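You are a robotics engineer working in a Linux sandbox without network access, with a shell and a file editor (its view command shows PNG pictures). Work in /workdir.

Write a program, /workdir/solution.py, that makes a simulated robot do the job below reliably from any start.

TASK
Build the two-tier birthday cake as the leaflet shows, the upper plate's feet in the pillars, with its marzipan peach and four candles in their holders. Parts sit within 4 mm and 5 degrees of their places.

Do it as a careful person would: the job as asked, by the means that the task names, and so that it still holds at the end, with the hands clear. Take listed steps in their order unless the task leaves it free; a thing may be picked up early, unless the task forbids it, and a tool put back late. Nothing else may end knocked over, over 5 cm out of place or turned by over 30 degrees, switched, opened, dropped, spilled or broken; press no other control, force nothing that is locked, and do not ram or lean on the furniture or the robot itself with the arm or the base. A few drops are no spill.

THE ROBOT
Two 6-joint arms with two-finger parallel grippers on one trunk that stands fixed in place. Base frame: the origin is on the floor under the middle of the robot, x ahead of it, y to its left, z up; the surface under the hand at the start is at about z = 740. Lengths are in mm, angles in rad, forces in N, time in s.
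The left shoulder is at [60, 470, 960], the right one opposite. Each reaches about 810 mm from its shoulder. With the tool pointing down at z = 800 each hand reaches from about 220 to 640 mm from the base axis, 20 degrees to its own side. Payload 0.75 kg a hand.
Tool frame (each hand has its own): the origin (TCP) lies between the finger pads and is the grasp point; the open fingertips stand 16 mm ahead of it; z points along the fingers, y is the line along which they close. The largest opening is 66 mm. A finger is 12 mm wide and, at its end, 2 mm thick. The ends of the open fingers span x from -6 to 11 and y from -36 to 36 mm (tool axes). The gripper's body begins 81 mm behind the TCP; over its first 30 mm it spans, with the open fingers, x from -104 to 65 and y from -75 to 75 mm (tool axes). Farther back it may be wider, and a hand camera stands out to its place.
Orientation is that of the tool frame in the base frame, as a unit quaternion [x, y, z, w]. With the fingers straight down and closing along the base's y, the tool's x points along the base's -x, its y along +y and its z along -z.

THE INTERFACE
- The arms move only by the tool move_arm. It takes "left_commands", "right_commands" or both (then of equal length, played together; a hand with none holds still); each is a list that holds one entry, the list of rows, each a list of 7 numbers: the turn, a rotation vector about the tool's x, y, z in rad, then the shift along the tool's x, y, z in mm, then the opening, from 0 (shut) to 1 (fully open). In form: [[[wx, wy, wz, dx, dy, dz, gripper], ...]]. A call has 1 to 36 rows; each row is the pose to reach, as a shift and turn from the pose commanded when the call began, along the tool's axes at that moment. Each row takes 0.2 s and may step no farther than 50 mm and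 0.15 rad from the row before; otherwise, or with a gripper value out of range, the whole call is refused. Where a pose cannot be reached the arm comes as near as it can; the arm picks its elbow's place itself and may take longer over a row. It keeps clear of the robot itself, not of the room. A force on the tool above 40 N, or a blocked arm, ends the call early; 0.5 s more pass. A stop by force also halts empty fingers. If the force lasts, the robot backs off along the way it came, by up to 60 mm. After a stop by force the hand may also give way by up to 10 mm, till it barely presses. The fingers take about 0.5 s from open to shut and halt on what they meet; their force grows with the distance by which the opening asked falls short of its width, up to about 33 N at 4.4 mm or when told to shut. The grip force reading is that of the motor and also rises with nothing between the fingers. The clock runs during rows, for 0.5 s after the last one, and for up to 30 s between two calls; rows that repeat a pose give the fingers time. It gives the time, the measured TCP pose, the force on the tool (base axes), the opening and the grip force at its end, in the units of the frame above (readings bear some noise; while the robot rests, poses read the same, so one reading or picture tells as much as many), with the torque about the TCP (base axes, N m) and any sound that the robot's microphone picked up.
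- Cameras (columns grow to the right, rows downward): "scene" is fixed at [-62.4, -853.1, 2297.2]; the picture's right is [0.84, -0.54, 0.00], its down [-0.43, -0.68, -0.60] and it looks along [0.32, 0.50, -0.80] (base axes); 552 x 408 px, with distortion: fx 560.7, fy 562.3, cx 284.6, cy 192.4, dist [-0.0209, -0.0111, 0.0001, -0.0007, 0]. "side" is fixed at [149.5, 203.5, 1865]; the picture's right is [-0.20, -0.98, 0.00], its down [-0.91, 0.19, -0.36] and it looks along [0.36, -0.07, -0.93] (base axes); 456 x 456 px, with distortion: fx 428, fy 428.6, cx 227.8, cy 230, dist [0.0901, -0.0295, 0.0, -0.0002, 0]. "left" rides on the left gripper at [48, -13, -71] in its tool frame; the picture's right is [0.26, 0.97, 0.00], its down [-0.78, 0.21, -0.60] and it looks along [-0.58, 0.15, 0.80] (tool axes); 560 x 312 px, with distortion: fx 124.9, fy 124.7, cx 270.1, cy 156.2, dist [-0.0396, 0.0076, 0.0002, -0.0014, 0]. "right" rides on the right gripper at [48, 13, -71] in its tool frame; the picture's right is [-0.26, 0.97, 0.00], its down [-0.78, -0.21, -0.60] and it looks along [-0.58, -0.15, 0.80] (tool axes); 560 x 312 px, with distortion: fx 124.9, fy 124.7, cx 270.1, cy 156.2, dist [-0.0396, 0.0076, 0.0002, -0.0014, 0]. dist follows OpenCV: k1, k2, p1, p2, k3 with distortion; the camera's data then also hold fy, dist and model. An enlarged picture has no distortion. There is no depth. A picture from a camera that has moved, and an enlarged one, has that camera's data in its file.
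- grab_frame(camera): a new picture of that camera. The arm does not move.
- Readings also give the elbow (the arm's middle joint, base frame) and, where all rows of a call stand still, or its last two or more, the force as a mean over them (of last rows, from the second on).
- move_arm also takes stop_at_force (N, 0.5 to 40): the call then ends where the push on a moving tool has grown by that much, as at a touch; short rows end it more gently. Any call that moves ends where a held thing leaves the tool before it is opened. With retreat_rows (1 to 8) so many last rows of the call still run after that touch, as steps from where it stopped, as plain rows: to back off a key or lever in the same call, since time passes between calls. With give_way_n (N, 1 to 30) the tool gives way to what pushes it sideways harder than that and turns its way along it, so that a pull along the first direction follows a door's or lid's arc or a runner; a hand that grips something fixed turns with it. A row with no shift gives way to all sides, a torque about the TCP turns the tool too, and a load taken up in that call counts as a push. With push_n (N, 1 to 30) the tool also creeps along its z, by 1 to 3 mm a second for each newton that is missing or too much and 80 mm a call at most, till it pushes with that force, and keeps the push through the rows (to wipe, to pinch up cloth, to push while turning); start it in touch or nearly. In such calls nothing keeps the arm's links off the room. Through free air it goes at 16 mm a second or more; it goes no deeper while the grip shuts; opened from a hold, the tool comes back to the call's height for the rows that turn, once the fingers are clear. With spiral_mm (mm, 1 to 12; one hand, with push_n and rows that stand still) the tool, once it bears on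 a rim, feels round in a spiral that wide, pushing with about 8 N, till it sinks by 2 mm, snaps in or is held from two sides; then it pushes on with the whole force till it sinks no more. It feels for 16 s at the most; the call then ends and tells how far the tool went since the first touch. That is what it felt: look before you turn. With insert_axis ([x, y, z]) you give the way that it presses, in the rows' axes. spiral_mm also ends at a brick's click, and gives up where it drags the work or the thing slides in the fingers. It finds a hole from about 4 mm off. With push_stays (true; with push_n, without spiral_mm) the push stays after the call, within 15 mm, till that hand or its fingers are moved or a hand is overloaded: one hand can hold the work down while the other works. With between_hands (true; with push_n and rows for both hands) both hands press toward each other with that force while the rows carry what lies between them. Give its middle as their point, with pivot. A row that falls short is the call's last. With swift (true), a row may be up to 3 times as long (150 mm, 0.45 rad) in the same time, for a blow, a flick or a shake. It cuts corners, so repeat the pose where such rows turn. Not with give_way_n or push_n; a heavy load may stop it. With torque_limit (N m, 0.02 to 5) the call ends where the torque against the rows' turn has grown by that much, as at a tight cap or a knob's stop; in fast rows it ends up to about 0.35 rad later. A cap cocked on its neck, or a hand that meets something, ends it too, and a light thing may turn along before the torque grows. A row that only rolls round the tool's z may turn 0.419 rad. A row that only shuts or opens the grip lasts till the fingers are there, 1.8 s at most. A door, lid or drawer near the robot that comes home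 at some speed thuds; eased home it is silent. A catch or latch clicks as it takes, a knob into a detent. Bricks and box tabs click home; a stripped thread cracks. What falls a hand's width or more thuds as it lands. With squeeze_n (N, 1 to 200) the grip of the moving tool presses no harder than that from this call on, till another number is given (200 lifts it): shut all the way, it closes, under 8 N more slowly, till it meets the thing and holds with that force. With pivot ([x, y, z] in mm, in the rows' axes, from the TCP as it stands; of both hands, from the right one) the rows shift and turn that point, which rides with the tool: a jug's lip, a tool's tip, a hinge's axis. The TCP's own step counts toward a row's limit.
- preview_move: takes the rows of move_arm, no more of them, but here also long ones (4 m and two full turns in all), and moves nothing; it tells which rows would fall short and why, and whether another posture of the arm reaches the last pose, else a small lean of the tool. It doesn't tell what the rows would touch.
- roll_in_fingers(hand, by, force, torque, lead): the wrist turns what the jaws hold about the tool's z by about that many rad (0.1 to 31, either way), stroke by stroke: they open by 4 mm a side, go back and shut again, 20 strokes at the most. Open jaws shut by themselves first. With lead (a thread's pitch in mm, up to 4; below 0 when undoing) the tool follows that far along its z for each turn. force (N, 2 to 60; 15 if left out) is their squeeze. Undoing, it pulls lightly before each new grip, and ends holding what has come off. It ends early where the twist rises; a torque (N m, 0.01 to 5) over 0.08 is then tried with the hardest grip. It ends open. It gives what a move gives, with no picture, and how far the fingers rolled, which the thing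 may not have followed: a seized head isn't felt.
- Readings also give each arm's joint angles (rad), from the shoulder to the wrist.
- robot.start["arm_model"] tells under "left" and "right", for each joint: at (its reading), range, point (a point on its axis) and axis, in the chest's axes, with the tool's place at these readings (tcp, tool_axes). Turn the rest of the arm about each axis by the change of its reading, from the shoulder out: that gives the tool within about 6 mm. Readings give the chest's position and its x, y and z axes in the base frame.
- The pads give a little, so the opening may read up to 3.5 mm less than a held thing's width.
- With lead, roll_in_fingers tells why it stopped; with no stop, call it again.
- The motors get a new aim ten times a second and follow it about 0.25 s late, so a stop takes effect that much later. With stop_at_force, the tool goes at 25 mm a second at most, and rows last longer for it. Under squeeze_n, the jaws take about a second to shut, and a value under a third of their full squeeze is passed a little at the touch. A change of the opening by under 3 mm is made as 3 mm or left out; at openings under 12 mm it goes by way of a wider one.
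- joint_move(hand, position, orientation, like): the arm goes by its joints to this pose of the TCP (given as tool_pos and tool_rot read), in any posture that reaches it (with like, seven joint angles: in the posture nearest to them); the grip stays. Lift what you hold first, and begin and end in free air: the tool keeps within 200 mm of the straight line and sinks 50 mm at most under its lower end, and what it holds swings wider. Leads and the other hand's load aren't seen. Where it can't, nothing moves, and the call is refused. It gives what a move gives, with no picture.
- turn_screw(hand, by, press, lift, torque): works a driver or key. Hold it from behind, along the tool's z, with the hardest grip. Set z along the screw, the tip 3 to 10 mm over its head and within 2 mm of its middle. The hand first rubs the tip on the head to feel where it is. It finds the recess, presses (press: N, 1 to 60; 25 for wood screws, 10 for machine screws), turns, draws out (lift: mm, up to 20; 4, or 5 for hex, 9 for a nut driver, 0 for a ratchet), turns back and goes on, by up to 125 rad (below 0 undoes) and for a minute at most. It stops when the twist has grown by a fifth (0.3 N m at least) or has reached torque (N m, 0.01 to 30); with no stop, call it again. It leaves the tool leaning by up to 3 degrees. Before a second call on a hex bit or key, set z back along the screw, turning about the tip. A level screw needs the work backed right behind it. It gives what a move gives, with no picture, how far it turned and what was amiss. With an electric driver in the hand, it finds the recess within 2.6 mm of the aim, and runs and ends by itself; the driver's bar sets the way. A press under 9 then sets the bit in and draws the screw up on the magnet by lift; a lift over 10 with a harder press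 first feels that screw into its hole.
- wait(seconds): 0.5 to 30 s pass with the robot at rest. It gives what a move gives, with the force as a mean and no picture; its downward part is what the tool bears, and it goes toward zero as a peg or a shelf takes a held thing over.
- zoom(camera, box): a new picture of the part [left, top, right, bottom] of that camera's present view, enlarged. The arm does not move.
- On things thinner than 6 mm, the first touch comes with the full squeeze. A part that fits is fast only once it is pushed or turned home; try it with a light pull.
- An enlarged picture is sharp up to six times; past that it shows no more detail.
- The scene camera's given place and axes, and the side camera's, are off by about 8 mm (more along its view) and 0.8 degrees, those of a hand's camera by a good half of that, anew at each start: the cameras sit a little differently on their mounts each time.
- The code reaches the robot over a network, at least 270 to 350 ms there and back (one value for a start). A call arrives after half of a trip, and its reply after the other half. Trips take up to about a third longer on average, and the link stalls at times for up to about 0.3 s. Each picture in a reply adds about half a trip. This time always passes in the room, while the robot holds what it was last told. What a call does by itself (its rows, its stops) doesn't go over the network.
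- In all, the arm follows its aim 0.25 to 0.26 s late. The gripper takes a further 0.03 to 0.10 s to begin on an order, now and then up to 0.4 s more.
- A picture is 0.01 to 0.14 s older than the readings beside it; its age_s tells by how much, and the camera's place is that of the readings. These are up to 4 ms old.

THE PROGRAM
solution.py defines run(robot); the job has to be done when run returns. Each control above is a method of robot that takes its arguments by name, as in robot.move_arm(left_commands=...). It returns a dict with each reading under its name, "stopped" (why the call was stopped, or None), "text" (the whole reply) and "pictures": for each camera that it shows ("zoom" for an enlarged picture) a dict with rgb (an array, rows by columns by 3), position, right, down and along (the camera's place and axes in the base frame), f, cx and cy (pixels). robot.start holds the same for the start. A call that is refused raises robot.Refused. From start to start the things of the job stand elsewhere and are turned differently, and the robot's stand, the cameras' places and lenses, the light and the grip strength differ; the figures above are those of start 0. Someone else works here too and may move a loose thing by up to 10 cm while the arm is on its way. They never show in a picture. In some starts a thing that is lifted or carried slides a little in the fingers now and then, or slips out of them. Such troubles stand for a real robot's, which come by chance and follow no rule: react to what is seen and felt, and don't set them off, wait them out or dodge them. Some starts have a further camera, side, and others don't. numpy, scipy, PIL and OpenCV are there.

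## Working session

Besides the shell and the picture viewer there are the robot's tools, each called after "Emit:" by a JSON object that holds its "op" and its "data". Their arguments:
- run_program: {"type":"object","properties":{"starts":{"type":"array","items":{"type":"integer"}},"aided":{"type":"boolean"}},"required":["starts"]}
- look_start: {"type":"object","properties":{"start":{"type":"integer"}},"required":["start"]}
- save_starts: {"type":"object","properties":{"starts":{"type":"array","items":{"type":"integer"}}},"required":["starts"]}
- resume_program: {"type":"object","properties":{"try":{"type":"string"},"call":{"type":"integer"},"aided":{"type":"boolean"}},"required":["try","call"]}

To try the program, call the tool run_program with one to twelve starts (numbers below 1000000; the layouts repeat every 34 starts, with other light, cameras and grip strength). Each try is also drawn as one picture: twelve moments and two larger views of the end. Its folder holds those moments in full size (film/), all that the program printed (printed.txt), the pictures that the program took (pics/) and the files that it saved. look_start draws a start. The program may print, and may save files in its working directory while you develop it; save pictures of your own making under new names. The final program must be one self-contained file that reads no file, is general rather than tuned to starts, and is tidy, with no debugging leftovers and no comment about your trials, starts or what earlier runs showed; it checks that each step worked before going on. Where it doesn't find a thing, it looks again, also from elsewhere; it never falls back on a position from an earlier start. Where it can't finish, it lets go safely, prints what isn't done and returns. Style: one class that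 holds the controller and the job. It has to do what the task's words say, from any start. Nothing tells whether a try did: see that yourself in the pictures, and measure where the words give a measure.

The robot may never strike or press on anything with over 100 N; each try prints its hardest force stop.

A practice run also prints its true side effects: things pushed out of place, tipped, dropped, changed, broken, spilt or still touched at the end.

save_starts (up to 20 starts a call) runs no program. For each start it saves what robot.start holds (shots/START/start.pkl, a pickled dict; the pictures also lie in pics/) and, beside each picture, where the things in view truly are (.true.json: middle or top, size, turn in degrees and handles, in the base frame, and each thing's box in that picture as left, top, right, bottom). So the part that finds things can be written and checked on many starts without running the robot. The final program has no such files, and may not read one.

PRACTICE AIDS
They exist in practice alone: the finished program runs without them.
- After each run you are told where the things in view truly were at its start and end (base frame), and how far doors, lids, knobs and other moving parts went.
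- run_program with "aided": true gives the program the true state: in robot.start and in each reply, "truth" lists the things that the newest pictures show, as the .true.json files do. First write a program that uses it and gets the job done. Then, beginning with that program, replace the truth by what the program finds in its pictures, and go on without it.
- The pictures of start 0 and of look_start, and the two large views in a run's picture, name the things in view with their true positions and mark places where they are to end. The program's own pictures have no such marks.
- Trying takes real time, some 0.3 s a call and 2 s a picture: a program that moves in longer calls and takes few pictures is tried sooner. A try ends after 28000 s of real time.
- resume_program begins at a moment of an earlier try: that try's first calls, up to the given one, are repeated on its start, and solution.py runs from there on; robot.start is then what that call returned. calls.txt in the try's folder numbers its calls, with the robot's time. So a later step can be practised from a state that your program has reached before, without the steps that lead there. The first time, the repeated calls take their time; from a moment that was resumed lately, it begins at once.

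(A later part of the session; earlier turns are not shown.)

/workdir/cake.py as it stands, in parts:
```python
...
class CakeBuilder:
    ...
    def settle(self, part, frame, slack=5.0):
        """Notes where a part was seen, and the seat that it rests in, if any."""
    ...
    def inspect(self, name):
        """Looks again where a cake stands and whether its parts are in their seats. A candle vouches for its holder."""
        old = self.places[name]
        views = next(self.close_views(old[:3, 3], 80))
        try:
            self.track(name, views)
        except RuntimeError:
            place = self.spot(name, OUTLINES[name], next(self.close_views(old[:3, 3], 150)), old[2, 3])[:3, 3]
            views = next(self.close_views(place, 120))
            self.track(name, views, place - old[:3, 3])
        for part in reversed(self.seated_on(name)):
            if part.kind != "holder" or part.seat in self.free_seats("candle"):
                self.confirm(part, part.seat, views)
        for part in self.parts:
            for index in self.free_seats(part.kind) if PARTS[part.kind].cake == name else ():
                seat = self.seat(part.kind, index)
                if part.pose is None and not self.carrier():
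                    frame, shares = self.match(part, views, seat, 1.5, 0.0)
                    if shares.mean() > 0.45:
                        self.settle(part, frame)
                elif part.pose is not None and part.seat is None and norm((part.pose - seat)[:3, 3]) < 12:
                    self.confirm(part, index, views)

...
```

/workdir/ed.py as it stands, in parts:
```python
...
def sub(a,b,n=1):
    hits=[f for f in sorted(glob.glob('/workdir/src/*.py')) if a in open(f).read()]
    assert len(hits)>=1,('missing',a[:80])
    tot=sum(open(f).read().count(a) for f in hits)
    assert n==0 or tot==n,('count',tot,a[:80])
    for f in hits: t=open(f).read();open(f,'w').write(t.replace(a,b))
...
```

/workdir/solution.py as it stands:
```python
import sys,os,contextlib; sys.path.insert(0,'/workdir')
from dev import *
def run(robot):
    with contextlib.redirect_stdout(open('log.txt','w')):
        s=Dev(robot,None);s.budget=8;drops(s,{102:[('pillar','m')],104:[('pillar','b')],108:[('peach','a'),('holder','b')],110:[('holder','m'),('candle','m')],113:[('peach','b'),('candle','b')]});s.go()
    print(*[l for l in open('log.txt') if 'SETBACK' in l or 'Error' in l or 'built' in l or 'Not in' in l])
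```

```bash
cd /workdir && diff -r src src_053 && echo same && cat ed.py build.py && cat src/10_geometry.py
```

```text
same
import glob
def sub(a,b,n=1):
    hits=[f for f in sorted(glob.glob('/workdir/src/*.py')) if a in open(f).read()]
    assert len(hits)>=1,('missing',a[:80])
    tot=sum(open(f).read().count(a) for f in hits)
    assert n==0 or tot==n,('count',tot,a[:80])
    for f in hits: t=open(f).read();open(f,'w').write(t.replace(a,b))
def between(a,z,b):
    f=[f for f in sorted(glob.glob('/workdir/src/*.py')) if a in open(f).read()];assert len(f)==1,(a,f)
    t=open(f[0]).read();i=t.index(a);j=t.index(z,i+len(a)) if z else len(t);open(f[0],'w').write(t[:i]+b+t[j:])
import glob,sys
t=''.join(open(f).read() for f in sorted(glob.glob('/workdir/src/*.py')))
open('/workdir/cake.py','w').write(t)
compile(t,'cake.py','exec')
"""Builds the two-tier birthday cake of the leaflet.

Lengths are in mm and angles in rad. Poses are 4 x 4 matrices in the base frame.
"""
import itertools
from types import SimpleNamespace as Record

import cv2
import numpy as np
from scipy import ndimage
from scipy.optimize import least_squares
from scipy.sparse.csgraph import dijkstra
from scipy.spatial.transform import Rotation

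UP = np.array([0.0, 0.0, 1.0])
TABLE = 740.0

# The arms. The third of the seven joint readings is a dummy.
JOINTS = [0, 1, 3, 4, 5, 6]
UPPER_ARM, FOREARM, HAND, ELBOW_BEND = 305.85, 300.0, 199.7, 0.196
FINGERTIP, PAD_MIDDLE, WIDEST = 15.3, 3.3, 66.0
CAMERA = np.array([48.0, 12.7, -71.0])
LEVERS = np.array([600.0, 600.0, 450.0, 200.0, 220.0, 120.0])  # how far a turn of each joint moves the hand
AMPLE = 25.0  # more room than this is not reckoned
SPARE = 9.0  # how much wider than a part the fingers open to take it
STANDOFF, LIFT = 40.0, 48.0  # how far behind and above a grasp the free air begins
THERE, BEHIND, ABOVE = range(3)
TRIES = 3  # after so many tries at its seat a part is laid down and taken anew
TIER = 49.0  # from the plate's underside to the top of the small cake
CLASP, GENTLE = 45.0, 8  # opening and greatest squeeze with which that tier is held
OVER_RIM, AT_RIM = (90, LIFT, 22, WIDEST), (90, -7, 22, WIDEST)  # where the hand comes to the plate; see under_plate
FRICTION = np.array([3.2, 20.0, 7.5, 4.0, 5.0, 4.0]) / 1000
SCATTER = np.array([0.7, 0.7, 1.2, 2.0, 2.0, 2.5]) / 1000
SOFTNESS = np.array([0.0, 47.5, 19.0, 45.0, 45.0, 0.0]) / 1e6
# Expected size of an arm's errors: joint offsets, sag, shift and tilt of its foot, camera mount.
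ARM_SPREAD = np.r_[0.01, 0.01, 0.01, 0.04, 0.05, 0.07, 0.01, 0.01, [8.0] * 3, 0.004, 0.004, [7.0] * 3, [0.007] * 3]


def ring(radius, count, first=0.0, height=0.0):
    """Points spaced evenly on a level circle."""
    angle = first + 2 * np.pi * np.arange(count) / count
    return np.c_[radius * np.cos(angle), radius * np.sin(angle), np.full(count, height)]


# Things that are known by the holes in their top; the origin of each is the middle of that top.
HOLES = {
    "large cake": Record(points=ring(60, 4, np.pi / 4), radius=7.7, top=822.0, size=75),
    "small cake": Record(points=np.vstack([ring(31, 4), np.zeros(3)]), radius=3.9, top=833.0, size=45),
}


# ---------------------------------------------------------------- geometry

def norm(v):
    return np.sqrt(np.einsum("...i,...i", v, v))


def unit(v):
    v = np.asarray(v, float)
    return v / np.maximum(norm(v), 1e-12)[..., None]


def turn(axis, angle):
    """Rotation matrices about the x, y or z axis (0, 1, 2)."""
    i, j = (axis + 1) % 3, (axis + 2) % 3
    matrix = np.zeros(np.shape(angle) + (3, 3))
    matrix[..., axis, axis] = 1
    matrix[..., i, i] = matrix[..., j, j] = np.cos(angle)
    matrix[..., j, i] = np.sin(angle)
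    matrix[..., i, j] = -np.sin(angle)
    return matrix


def spin(vector):
    return cv2.Rodrigues(np.asarray(vector, float))[0]


def spin_of(matrix):
    return Rotation.from_matrix(matrix).as_rotvec()


def swing(a, b):
    """The smallest rotation that takes direction a to direction b."""
    axis = np.cross(a, b)
    return spin(unit(axis if norm(axis) > 1e-9 else across(a)[0]) * angle_between(a, b))


def angle_between(a, b):
    return np.arctan2(norm(np.cross(a, b)), np.sum(np.multiply(a, b), axis=-1))


def across(axis):
    """Two unit vectors that are square to the axis and to each other."""
    first = unit(np.cross(UP if abs(axis[2]) < 0.95 else [0.0, 1.0, 0.0], axis))
    return np.array([first, np.cross(axis, first)])


def pose(rotation, position):
    matrix = np.zeros(np.broadcast_shapes(np.shape(rotation)[:-2], np.shape(position)[:-1]) + (4, 4))
    matrix[..., :3, :3], matrix[..., :3, 3], matrix[..., 3, 3] = rotation, position, 1
    return matrix


def shifted(frame, shift):
    return pose(frame[..., :3, :3], frame[..., :3, 3] + shift)


def nudged(frame, change):
    """The frame shifted by change[:3] and turned about its origin by change[3:]."""
    return pose(spin(change[3:]) @ frame[:3, :3], frame[:3, 3] + change[:3])


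def backed(tool, distance):
    """The tool pose drawn back along the fingers."""
    return shifted(tool, -distance * tool[..., :3, 2])


def outward(frame, points):
    """Points of a frame in the frame around it."""
    points = np.asarray(points, float)
    if points.ndim == 1:
        return frame[..., :3, :3] @ points + frame[..., :3, 3]
    return points @ np.swapaxes(frame[..., :3, :3], -1, -2) + frame[..., None, :3, 3]


def inward(frame, points):
    """Points of the surrounding frame in the given one."""
    return (np.asarray(points, float) - frame[:3, 3]) @ frame[:3, :3]


def difference(goal, frame):
    """Shift and turn that lead from the frame to the goal."""
    return np.r_[goal[:3, 3] - frame[:3, 3], spin_of(goal[:3, :3] @ frame[:3, :3].T)]


def attitude(heading, slope, roll=0.0):
    """Tool axes for fingers that point along the heading and down by the slope."""
    return turn(2, heading) @ turn(1, np.pi / 2 + slope) @ turn(2, roll)


def upright(direction):
    """Axes whose z has that direction."""
    return turn(2, bearing(direction)) @ turn(1, np.arccos(np.clip(direction[..., 2], -1, 1)))


def wrap(angle, period=2 * np.pi):
    return (angle + period / 2) % period - period / 2


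def bearing(vector):
    return np.arctan2(vector[..., 1], vector[..., 0])


def turned_like(frame, other, period):
    """Of the level poses that differ from the frame by whole periods of turn, the one most like the other."""
    askew = bearing(other[:3, 0]) - bearing(frame[:3, 0])
    return frame @ pose(turn(2, askew - wrap(askew, period)), np.zeros(3))


def grid(*values):
    """Every combination of the values, as one flat array for each."""
    return [axis.ravel() for axis in np.meshgrid(*values, indexing="ij")]


# ---------------------------------------------------------------- arm kinematics

def links(arm, q):
    """Elbow, wrist and tool pose of the ideal arm."""
    waist = turn(2, arm.side * q[..., 0])
    elbow = arm.shoulder + UPPER_ARM * (waist @ turn(1, q[..., 1] + ELBOW_BEND))[..., 2]
    forearm = waist @ turn(1, q[..., 1] + q[..., 2])
    wrist = elbow + FOREARM * forearm[..., 2]
    axes = forearm @ turn(2, arm.side * q[..., 3]) @ turn(1, q[..., 4]) @ turn(2, arm.side * q[..., 5])
    return elbow, wrist, pose(axes, wrist + HAND * axes[..., 2])


def joint_error(arm, q, errors):
    """How far the links stand from their motors: fixed offsets and sag under their own weight."""
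    elbow, wrist, tool = links(arm, q)
    near = norm((elbow - arm.shoulder)[..., :2])
    far = norm(((wrist + tool[..., :3, 3]) / 2 - arm.shoulder)[..., :2])
    error = np.zeros_like(q) + errors[:6]
    error[..., 1] += errors[6] * ((far + 0.6 * near) / 600 - 1)
    error[..., 2] += errors[7] * ((far - near) / 350 - 1)
    return error


def droop(arm, q):
    """How far a command has to lie from the motor angles q for the soft joints to carry the arm."""
    _, wrist, tool = links(arm, q + np.vstack([np.zeros(6), 1e-3 * np.eye(6)]))
    height = (wrist[:, 2] + tool[:, 2, 3]) / 2
    return SOFTNESS * (height[1:] - height[0]) / 1e-3


def footing(arm, errors):
    tilt = spin([errors[11], errors[12], 0])
    return pose(tilt, arm.shoulder - tilt @ arm.shoulder + errors[8:11])


def tool_pose(arm, q, errors=None):
    """Where the tool truly is at the motor angles q."""
    errors = arm.errors if errors is None else errors
    return footing(arm, errors) @ links(arm, q + joint_error(arm, q, errors))[2]


def posture(arm, tool, bend=1):
    """Motor angles for a true pose of the tool, the wrist bent down (1) or up (-1); NaN where out of reach."""
    tool = np.linalg.inv(footing(arm, arm.errors)) @ tool
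    wrist = tool[..., :3, 3] - HAND * tool[..., :3, 2] - arm.shoulder
    fold = (norm(wrist) ** 2 - UPPER_ARM ** 2 - FOREARM ** 2) / (2 * UPPER_ARM * FOREARM)
    fold = np.where(np.abs(fold) < 1, np.arccos(np.clip(fold, -1, 1)), np.nan)
    lean = (np.arctan2(norm(wrist[..., :2]), wrist[..., 2])
            - np.arctan2(FOREARM * np.sin(fold), UPPER_ARM + FOREARM * np.cos(fold)))
    rest = np.swapaxes(turn(2, bearing(wrist)) @ turn(1, lean + fold), -1, -2) @ tool[..., :3, :3]
    q = np.stack([arm.side * bearing(wrist), lean - ELBOW_BEND, fold + ELBOW_BEND,
                  arm.side * np.arctan2(bend * rest[..., 1, 2], bend * rest[..., 0, 2]),
                  bend * np.arccos(np.clip(rest[..., 2, 2], -1, 1)),
                  arm.side * np.arctan2(bend * rest[..., 2, 1], -bend * rest[..., 2, 0])], axis=-1)
    return q - joint_error(arm, q, arm.errors)


def ease(arm, q):
    """How far a posture is from the joints' ends, a straight elbow and a straight wrist; below 0 is too near."""
    room = np.minimum(q - arm.lowest, arm.highest - q).min(axis=-1) - 0.07
    room = np.minimum(room, np.minimum(q[..., 2] - 0.45, np.abs(q[..., 4]) - 0.2))
    return np.nan_to_num(room, nan=-1.0)
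```

```bash
cd /workdir && cat src/35_things.py src/40_motion.py
```

```text
# ---------------------------------------------------------------- the things of the job
# Cakes and blocks have their origin in the middle of their top, the leaflet in the middle of its lower edge, and a
# part on its axis at the height where it rests in its seat.

FEET = ring(60, 4, np.pi / 4)
LEAFLET_LEAN = pose(turn(1, 0.49), np.zeros(3))
SOLIDS = {
    "table": [box((-500, 1500), (-1500, 1500), (-200, 0))],
    "stand": [box((-500, 180), (-1500, 1500), (0, 95)), box((-500, 130), (-1500, 1500), (0, 200))],
    "unknown": [box((200, 1500), (-1500, 1500), (0, 150)), box((680, 1500), (-1500, 150), (0, 300)),
                box((-500, 1500), (620, 1500), (0, 900))],
    "room": [box((385, 900), (-1500, 1500), (-200, 900)), box((-900, 900), (590, 900), (-200, 900))],
    "large cake": [drum(116, (-82, -69)), drum(96, (-82, 1))],
    "small cake": [drum(48, (-45, 0)), drum(73, (-49, -44))],
    "riser": [drum(42, (-93, -85)), drum(29, (-93, -49))],
    "pillar block": [box((-50, 50), (-50, 50), (-40, 0))],
    "candle block": [box((-115, 115), (-45, 45), (-26, 0))],
    "leaflet": placed(LEAFLET_LEAN, [box((0, 150), (-215, 215), (0, 300))]),
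    "pillar": [drum(10.5, (0, 50)), drum(6, (-64, 0))],
    "peach": [ball(13, 12.5), drum(2.3, (-18, 0))],
    "holder": [drum(8, (0, 13)), drum(2.3, (-18, 0))],
    "candle": [drum(3, (0, 62))],
}

SPIKE = [((-17.5, -14.5), (1.0, 2.1), 3), ((-13, -2), (2.3, 2.3), 7)]
SQUARE = ring(np.sqrt(2), 4, np.pi / 4)
OUTLINES = {
    "large cake": np.vstack([rim(WARM, 0.0, 92, 16, 1), rim(WARM, -66.0, 92, 16, -1)]),
    "small cake": np.vstack([rim(WARM, 0.0, 45, 16, 1), rim(WARM, -42.0, 45, 16, -1)]),
    "plate": np.vstack([rim(PALE, -45.0, 73.2, 72)] + [rim(DARK, foot - 45 * UP, 5.0, 16) for foot in FEET]),
    "pillar block": np.vstack([border(paint, SQUARE * 50, 12) for paint in (WARM, LIGHT)]),
    "candle block": np.vstack([border(paint, SQUARE * [115, 45, 0], 18) for paint in (WARM, LIGHT)]),
    "leaflet": border(LIGHT, outward(LEAFLET_LEAN, SQUARE[:, ::-1] * [0, 210, 150] + 150 * UP), 15),
    "pillar": np.vstack([flanks(WHITE, (-63, -58), (3.4, 5.6), 2), flanks(WHITE, (-55, -3), (6, 6), 14),
                         flanks(WHITE, (1, 4), (10.5, 10.5), 2), flanks(WHITE, (10, 36), (8, 8), 6),
                         flanks(WHITE, (43, 49), (10.5, 10.5), 3), rim(WHITE, -64.0, 3, 3, -1),
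                         rim(WHITE, 0.0, 10.5, 8, -1), rim(WHITE, 50.0, 10.5, 12), rim(DARK, 50.0, 6.3, 12)]),
    "peach": np.vstack([flanks(WHITE, *piece) for piece in SPIKE]
                       + [rim(WHITE, -18.0, 0.8, 2, -1), rim(RED, 12.5, 13.0, 32, ball=True),
                          flanks(GREEN, (26.5, 29), (1.5, 1.7), 3), rim(GREEN, 29.5, 1.7, 4, 1)]),
    "holder": edged(*[flanks(GREEN, *piece) for piece in SPIKE], rim(GREEN, -18.0, 0.8, 2, -1),
                    flanks(GREEN, (1, 9.5), (7.3, 7.3), 6), rim(GREEN, 0.0, 7.3, 10, -1), rim(GREEN, 13.0, 8.4, 12, 1),
                    rim(DARK, 13.0, 4.6, 8)),
    "candle": np.vstack([edged(rim(BLUE, 0.0, 2.4, 8, -1), flanks(BLUE, (1.5, 10), (2.7, 2.7), 6),
                               flanks(BLUE, (14, 54), (2.7, 2.7), 12), flanks(BLUE, (56.5, 59.5), (2.6, 1.3), 4),
                               rim(BLUE, 60.0, 1.1, 3, 1)), flanks(BLANK, (-8, -2), (2.7, 2.7), 7)]),
}

# middle and girth: height and radius of the part's body; ends: its lowest and highest point; rest: tilt and height of
# its middle when it lies on the table; slender: long enough for its tilt to be seen well; seats: its places on its
# cake; depth: how deep it goes in; drop and spare: how far above its seat it is let go, and by how much the fingers
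# open; grips: height and width of a place to hold it, how far the fingers reach past its axis and, if they do not shut
# square to that, their skew; force: the squeeze in N.
PARTS = {
    "pillar": Record(paint=WHITE, middle=28.0, girth=8.0, ends=(-64, 50), rest=(np.pi / 2, 10.5), slender=True,
                     cake="large cake", seats=FEET, depth=64.0, drop=38.0, spare=9.0,
                     grips=[(28.0, 16.0, 8.0)], force=200),
    "peach": Record(paint=RED, middle=12.5, girth=13.0, ends=(-18, 26), rest=(1.25, 13.0), slender=False,
                    cake="small cake", seats=np.zeros((1, 3)), depth=18.0, drop=5.0, spare=8.0,
                    grips=[(12.5, 26.0, 8.0), (12.5, 26.0, 5.5, 0.2), (12.5, 26.0, 6.5, 0.5)], force=4),
    "holder": Record(paint=GREEN, middle=6.5, girth=7.5, ends=(-18, 13), rest=(np.pi / 2, 7.5), slender=False,
                     cake="small cake", seats=ring(31, 4), depth=18.0, drop=8.5, spare=6.0,
                     grips=[(7.0, 15.0, 6.0), (9.5, 15.0, 5.0), (-8.0, 4.6, 3.5), (-2.5, 31.0, 5.5, np.pi / 2)],
                     force=200),
    "candle": Record(paint=BLUE, middle=40.0, girth=3.0, ends=(0, 60), rest=(np.pi / 2, 3.0), slender=True,
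                     cake="small cake", seats=ring(31, 4, height=2.0), depth=11.0, drop=2.5, spare=8.0,
                     grips=[(44.0, 6.0, 7.0), (44.0, 6.0, 3.5)], force=200),
}
STEPS = ("pillar", "small cake", "peach", "holder", "candle")
HEADINGS = np.radians(np.arange(-180, 180, 6.0))
# The blocks: the height of their top, the turn after which they look the same, and the parts that come in them.
BLOCKS = {
    "candle block": Record(top=766.0, period=2 * np.pi, kind="candle",
                           places=np.array([[45.0 * k - 88, 25, -20] for k in range(4)])),
    "pillar block": Record(top=780.0, period=np.pi / 2, kind="pillar", places=25 * SQUARE + 30 * UP),
}


def standing(kind, place):
    """A coarse outline of what shows above a surface of a part that stands in it at that place."""
    rows = OUTLINES[kind] + np.pad(place, (0, 7))
    return rows[rows[:, 2] >= 0][::3]


def grasps(height, width, bite, skew=0.0):
    """The tool poses in a part's frame that hold it at one place, in rows of one slope and roll; and for each row a
    liking for work at a seat and for laying the part on the table."""
    slopes = np.radians(np.arange(-85, 86, 10.0)) if skew < 1.5 else 0.0
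    slope, roll, lean = grid(slopes, [0, np.pi], np.unique([-skew, skew]))
    depth = np.clip((bite - 5 * np.abs(np.sin(slope))) / np.cos(slope), 0, 7)
    pads = np.c_[np.full(len(slope), PAD_MIDDLE), np.zeros(len(slope)), FINGERTIP - depth]
    axes = turn(2, HEADINGS) @ (turn(0, lean) @ attitude(0.0, slope, roll))[:, None]
    return Record(tools=pose(axes, height * UP - np.einsum("nmij,nj->nmi", axes, pads)), width=width, bite=bite,
                  liking=0.1 * (bite - 7) - 0.06 * roll - 0.2 * np.abs(slope - 0.5) - 0.3 * skew,
                  for_table=0.1 * (bite - 7) - 0.5 * slope ** 2 - 0.1 * skew)


def rate(arm, tools, width, spare, solids, floor=TABLE - 2.5, lift=LIFT):
    """How well the arm can hold a thing at each tool pose, come there along its fingers and leave upward (below 0: not
    at all); and the postures there, behind and above."""
    stages = np.stack([tools, backed(tools, STANDOFF), shifted(tools, lift * UP)], axis=-3)
    q = np.array([posture(arm, stages, bend) for bend in (1, -1)])
    easy = np.minimum(ease(arm, q).min(axis=-1), 0.8 - np.ptp(q, axis=-2).max(axis=-1))
    lowest = (tools[..., 2, :3] @ hand_beads(width + spare, spare)[:, :3].T).min(axis=-1) + tools[..., 2, 3]
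    room = np.where((easy > 0) & (lowest > floor), AMPLE, -np.inf)
    for stage in (THERE, BEHIND, ABOVE):
        good = room > -2
        room[good] = np.minimum(room[good], clearance(arm, q[good][:, stage], solids, width + spare, spare))
    scores = np.where(room > -2, np.minimum((room + 2) / 10, 1) * (0.7 + easy.clip(0, 0.3)), -1.0)
    return scores.max(axis=0), np.where((scores[0] >= scores[1])[..., None, None], q[0], q[1])


def under_plate(hand, reach, height, slope, gap):
    """A tool pose in the small cake's frame, rolled to one hand (1) or the other (-1), with the lower fingertip that
    far from the plate's middle and that high over its underside. The slope is in degrees."""
    axes = attitude(0.0, np.radians(slope), hand * np.pi / 2)
    return pose(axes, [-reach, 0, height - TIER] - axes @ [PAD_MIDDLE, -hand * gap / 2, FINGERTIP])


def hulls(part):
    """Points round each piece of a part."""
    return [outward(solid.pose, np.vstack([ring(solid.half[0] + 1, 12, 0, end * solid.half[-1]) for end in (-1, 1)]))
            for solid in body_of(part)]


def middle_of(part):
    return outward(part.pose, PARTS[part.kind].middle * UP)



class CakeBuilder:
    """Controls the robot and builds the cake. A step that goes wrong raises RuntimeError and is tried anew."""

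    def __init__(self, robot):
        self.robot = robot
        self.reading = robot.start
        self.random = np.random.default_rng(0)
        self.lenses = {name: as_view(name, picture, stated_pose(picture))
                       for name, picture in robot.start["pictures"].items()}
        self.arms = {name: self.new_arm(name, side) for name, side in (("left", -1), ("right", 1))}
        self.places = {name: pose(np.eye(3), TABLE * UP) for name in ("table", "stand", "unknown")}
        self.parts = [Record(kind=kind, pose=None, sure=False, seat=None, misses=0,
                             slot=index if kind + " block" in BLOCKS else None)
                      for kind in PARTS for index in range(len(PARTS[kind].seats))]

    def new_arm(self, name, side):
        model = self.robot.start["arm_model"][name]
        lowest, highest = np.array(model["range"])[JOINTS].T
        tool, camera = self.read_pose(name), self.lenses[name].pose
        mount = pose(tool[:3, :3].T @ camera[:3, :3], CAMERA * [1, side, 1])
        return Record(name=name, side=side, lowest=lowest, highest=highest,
                      shoulder=np.add(model["point"][1], np.round(self.reading["chest position"])),
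                      mount=mount, camera_shift=(camera - tool @ mount)[:3, 3],
                      errors=np.zeros(len(ARM_SPREAD)), bias=np.zeros(6), friction=FRICTION.copy(),
                      command=np.array(model["at"])[JOINTS], opening=WIDEST, load=None, way_out=None)

    # ------------------------------------------------------------ readings

    def read_pose(self, name):
        return pose(Rotation.from_quat(self.reading[name + "_tool_rot"]).as_matrix(), self.reading[name + "_tool_pos"])

    def joints(self, arm, picture=None):
        """Motor angles: the coarse joint readings, refined by the read pose of the tool or by that of a picture."""
        q = np.array(self.reading[arm.name + "_joint angles"])[JOINTS]
        read, weight = self.read_pose(arm.name), np.r_[[4.0] * 3, [900.0] * 3]
        if picture is not None:
            read, weight = shifted(stated_pose(picture), -arm.camera_shift) @ np.linalg.inv(arm.mount), 8 * weight
        frames = links(arm, q + np.vstack([np.zeros(6), 1e-4 * np.eye(6)]))[2]
        slope = np.array([difference(frame, frames[0]) * weight / 1e-4 for frame in frames[1:]]).T
        miss = difference(read, frames[0]) * weight
        return q + np.linalg.solve(slope.T @ slope + np.eye(6) / 0.0006 ** 2, slope.T @ miss)

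    def tool(self, arm):
        return tool_pose(arm, self.joints(arm))

    def gap(self, arm):
        return self.reading[arm.name + "_finger_gap"]

    def other(self, arm):
        return self.arms["left" if arm.name == "right" else "right"]

    def nearest_arm(self, point):
        return min(self.arms.values(), key=lambda arm: norm(point - arm.shoulder))

    def carrier(self):
        """The arm that holds something, if any."""
        return next((arm for arm in self.arms.values() if arm.load), None)

    def solids(self, *without):
        """All that stands about, but for the named things and the given parts."""
        things = [(name, frame) for name, frame in self.places.items() if name not in without]
        things += [(part.kind, part.pose) for part in self.parts
                   if part.pose is not None and not any(part is left for left in without)]
        return [solid for name, frame in things for solid in placed(frame, SOLIDS[name])]

    def neighbour(self, arm):
        """The other arm as an obstacle."""
        other = self.other(arm)
        return arm_solids(other, self.joints(other), self.gap(other))

    # ------------------------------------------------------------ motion

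    def lead(self, arm, q, way):
        """The command that brings the joints to q against their friction and weight."""
        return q + droop(arm, q) + arm.bias + way * arm.friction

    def send(self, arm, command, splits=3):
        """Commands motor angles. A move that is refused is tried in halves."""
        frame = links(arm, command)[2]
        try:
            self.reading = self.robot.joint_move(hand=arm.name, position=frame[:3, 3].tolist(),
                                                 orientation=Rotation.from_matrix(frame[:3, :3]).as_quat().tolist(),
                                                 like=np.insert(command, 2, 0.0).tolist())
        except self.robot.Refused as refusal:
            if not splits:
                raise RuntimeError(f"the {arm.name} arm would not move: {refusal}") from refusal
            for goal in ((arm.command + command) / 2, command):
                self.send(arm, goal, splits - 1)
        arm.command = command

    def step(self, arm, q, learn=True):
        """A short, exact move. Takes up the joints' slack first, and learns from where they come to rest."""
        start = self.joints(arm)
        way = np.clip((q - start) / SCATTER, -1, 1)
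        taut = self.lead(arm, start, 0.7 * way)
        if np.max((taut - arm.command) * way) > 0.008:
            self.send(arm, taut)
        self.send(arm, self.lead(arm, q, way))
        if learn and not self.reading["stopped"]:
            miss = np.clip(q - self.joints(arm), -0.012, 0.012)
            arm.bias += 0.4 * miss
            arm.friction = np.clip(arm.friction + 0.1 * miss * way, 0.6 * FRICTION, 1.5 * FRICTION)

    def relax(self, arm):
        """Takes the strain off the joints, so that the arm stays where it is."""
        self.send(arm, self.lead(arm, self.joints(arm), 0.0))

    def glide(self, arm, goal, stride=15.0, within=np.inf, learn=True):
        """Moves the tool in a straight line, and again where it ends farther off than allowed."""
        start = self.tool(arm)
        change = difference(goal, start)
        count = max(int(max(norm(change[:3]) / stride, norm(change[3:]) / 0.15) + 0.8), 1)
        path = posture(arm, np.array([nudged(start, change * (k + 1) / count) for k in range(count)]),
                       np.sign(arm.command[4]))
        if ease(arm, path).min() < -0.1 or np.abs(np.diff(np.vstack([self.joints(arm), path]), axis=0)).max() > 0.8:
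            raise RuntimeError(f"the {arm.name} arm cannot follow the line")
        for q in path:
            self.step(arm, q, learn)
            self.check_move(arm)
        for _ in range(3):
            if norm((goal - self.tool(arm))[:3, 3] * [1, 1, 0.7]) > within and not self.reading["stopped"]:
                self.step(arm, path[-1], learn)

    def check_move(self, arm):
        if self.reading["stopped"] and "left the tool" not in self.reading["stopped"]:
            raise RuntimeError(self.reading["stopped"])
        if arm.load and not self.holds(arm):
            raise RuntimeError(f"the {arm.load.kind} slipped out of the {arm.name} hand")

    def holds(self, arm):
        return self.gap(arm) > max(arm.load.width - 9, 1.0)

    def travel(self, arm, goal):
        """Moves the arm to a posture, round whatever is in the way."""
        solids, gap = self.solids() + self.neighbour(arm), self.gap(arm)
        path = route(arm, self.joints(arm), goal, lambda q: clearance(arm, q, solids, gap, load=arm.load), self.random)
        if path is None:
            raise RuntimeError(f"the {arm.name} arm has no free way")
        for start, end in zip(path, path[1:]):
            for q in np.linspace(start, end, int(norm((end - start) * LEVERS) / 300) + 2)[1:]:
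                self.send(arm, self.lead(arm, q, np.clip((q - self.joints(arm)) / SCATTER, -1, 1)))
                self.check_move(arm)

    def park(self, arm):
        """Takes the arm out of the other one's way, unless it has to keep the small cake level."""
        q = posture(arm, pose(attitude(0.2 * arm.side, 1.1), [350, -400 * arm.side, 1040]))
        if np.abs(q - self.joints(arm)).max() > 0.1 and (not arm.load or arm.load.kind in PARTS):
            self.travel(arm, q)
            self.relax(arm)

    def grip(self, arm, opening, force=200):
        """Moves the fingers while the arm stands still."""
        if opening == arm.opening:
            return
        arm.opening = opening
        rows = [[0, 0, 0, 0, 0, 0, opening / WIDEST]] * 3
        self.reading = self.robot.move_arm(**{arm.name + "_commands": [rows]}, squeeze_n=force)
        if self.reading["stopped"]:
            self.send(arm, arm.command)

    # ------------------------------------------------------------ cameras

    def camera_pose(self, camera, q=None, errors=None):
        if camera not in self.arms:
            return self.lenses[camera].pose
        arm = self.arms[camera]
        errors = arm.errors if errors is None else errors
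        return tool_pose(arm, self.joints(arm) if q is None else q, errors) @ nudged(arm.mount, errors[13:])

    def look(self, camera, point, margin):
        """A new view, enlarged to a margin round the point as far as the camera sees it."""
        lens, frame = self.lenses[camera], self.camera_pose(camera)
        pixels = project(lens, point + margin * ring(1.0, 8)[:, :2] @ across(unit(point - frame[:3, 3])), frame)
        size = np.array(lens.rgb.shape[1::-1])
        pixels = pixels.clip(0, size)
        span = size * np.clip((np.ptp(pixels, axis=0) / size).max(), 1 / 6, 0.9)
        corner = np.clip((pixels.min(axis=0) + pixels.max(axis=0) - span) / 2, 0, size - span)
        picture = self.robot.zoom(camera=camera, box=np.r_[corner, corner + span].tolist())["pictures"]["zoom"]
        q = self.joints(self.arms[camera], picture) if camera in self.arms else None
        view = as_view(camera, picture, self.camera_pose(camera, q))
        view.joints = q
        return view

    def vantage(self, arm, point, size, distances, slopes, cost=None, others=None):
        """Takes the hand's camera to a place from which a thing of that size is in plain view. The cost of a place
        may depend on the posture, the line of sight and its length; others stands in for the other arm."""
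        count, draw = 12000, self.random.uniform
        lines = attitude(bearing(point - arm.shoulder) + draw(-2.2, 2.2, count), draw(*slopes, count))[..., 2]
        aims = unit(np.c_[draw(-0.55, 0.05, count), draw(-0.7, 0.7, count) - 0.15 * arm.side, np.ones(count)])
        lengths = draw(*distances, count)
        axes = upright(lines) @ turn(2, draw(-np.pi, np.pi, count)) @ np.swapaxes(upright(aims), 1, 2)
        eye, lens = arm.mount[:3, 3] + arm.errors[13:16], self.lenses[arm.name]
        q = posture(arm, pose(axes, point - lengths[:, None] * lines - axes @ eye), self.random.choice([-1, 1], count))
        beside = np.arccos((aims @ unit(finger_points(self.gap(arm)) - eye).T).max(axis=1))
        rims = eye + (aims * lengths[:, None])[:, None] + ring(size, 8)
        good = ((ease(arm, q) > 0.03) & (beside > np.maximum(size / lengths, 0.15))
                & in_picture(lens, project(lens, rims, arm.mount), 8).all(axis=1))
        q, lines, lengths = q[good], lines[good], lengths[good]
        costs = norm((q - self.joints(arm)) * LEVERS) / 1000 + (cost(q, lines, lengths) if cost else 0)
        solids = self.solids() + (self.neighbour(arm) if others is None else others)
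        beams = point - (lengths[:, None] * np.linspace(0.1, 0.8, 20))[..., None] * lines[:, None]
        apart = np.array([distance_from(solid, point) for solid in solids])
        passing = np.array([distance_from(solid, beams).min(axis=1) for solid in solids])[apart > 3]
        costs += 2 * (passing.min(axis=0) < 3) - 1.5 * (passing.T / apart[apart > 3].clip(0, 22)).min(axis=1).clip(0, 1)
        for batch in np.array_split(q[np.argsort(costs)], 12):
            free = batch[clearance(arm, batch, solids, self.gap(arm)) > AMPLE - 5]
            if len(free):
                self.travel(arm, free[0])
                self.relax(arm)
                return
        raise RuntimeError(f"the {arm.name} camera finds no place to look from")
```

```bash
cd /workdir && python3 - <<'E'
from ed import *
sub("if shares.mean() > 0.45:\n                        self.settle(part, frame)","if shares.mean() > 0.45 and shares.min() > 0.3:\n                        self.settle(part, frame)")
E
python3 build.py && cp cake.py solution.py && cp cake.py final_054.py && rm -rf src_054 && cp -r src src_054 && awk 'length>120' solution.py | wc -l && grep -n "open(\|pickle\|import " solution.py && python3 -c "import solution; print(solution.run)" && (python3 -m pyflakes solution.py 2>&1 | head)
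```

```text
0
5:import itertools
6:from types import SimpleNamespace as Record
8:import cv2
9:import numpy as np
10:from scipy import ndimage
11:from scipy.optimize import least_squares
12:from scipy.sparse.csgraph import dijkstra
13:from scipy.spatial.transform import Rotation
<function run at 0x7f6637d2d4e0>
python3.13: No module named pyflakes
```

```bash
cd /workdir && cmp cake.py solution.py && echo "solution is the self-contained build" && grep -n "shares.min() > 0.3" solution.py && ls runs | tail -8
```

```text
solution is the self-contained build
1300:                    if shares.mean() > 0.45 and shares.min() > 0.3:
052_start113
052_start116
053_start102
053_start104
053_start108
053_start110
053_start113
053_start116
```

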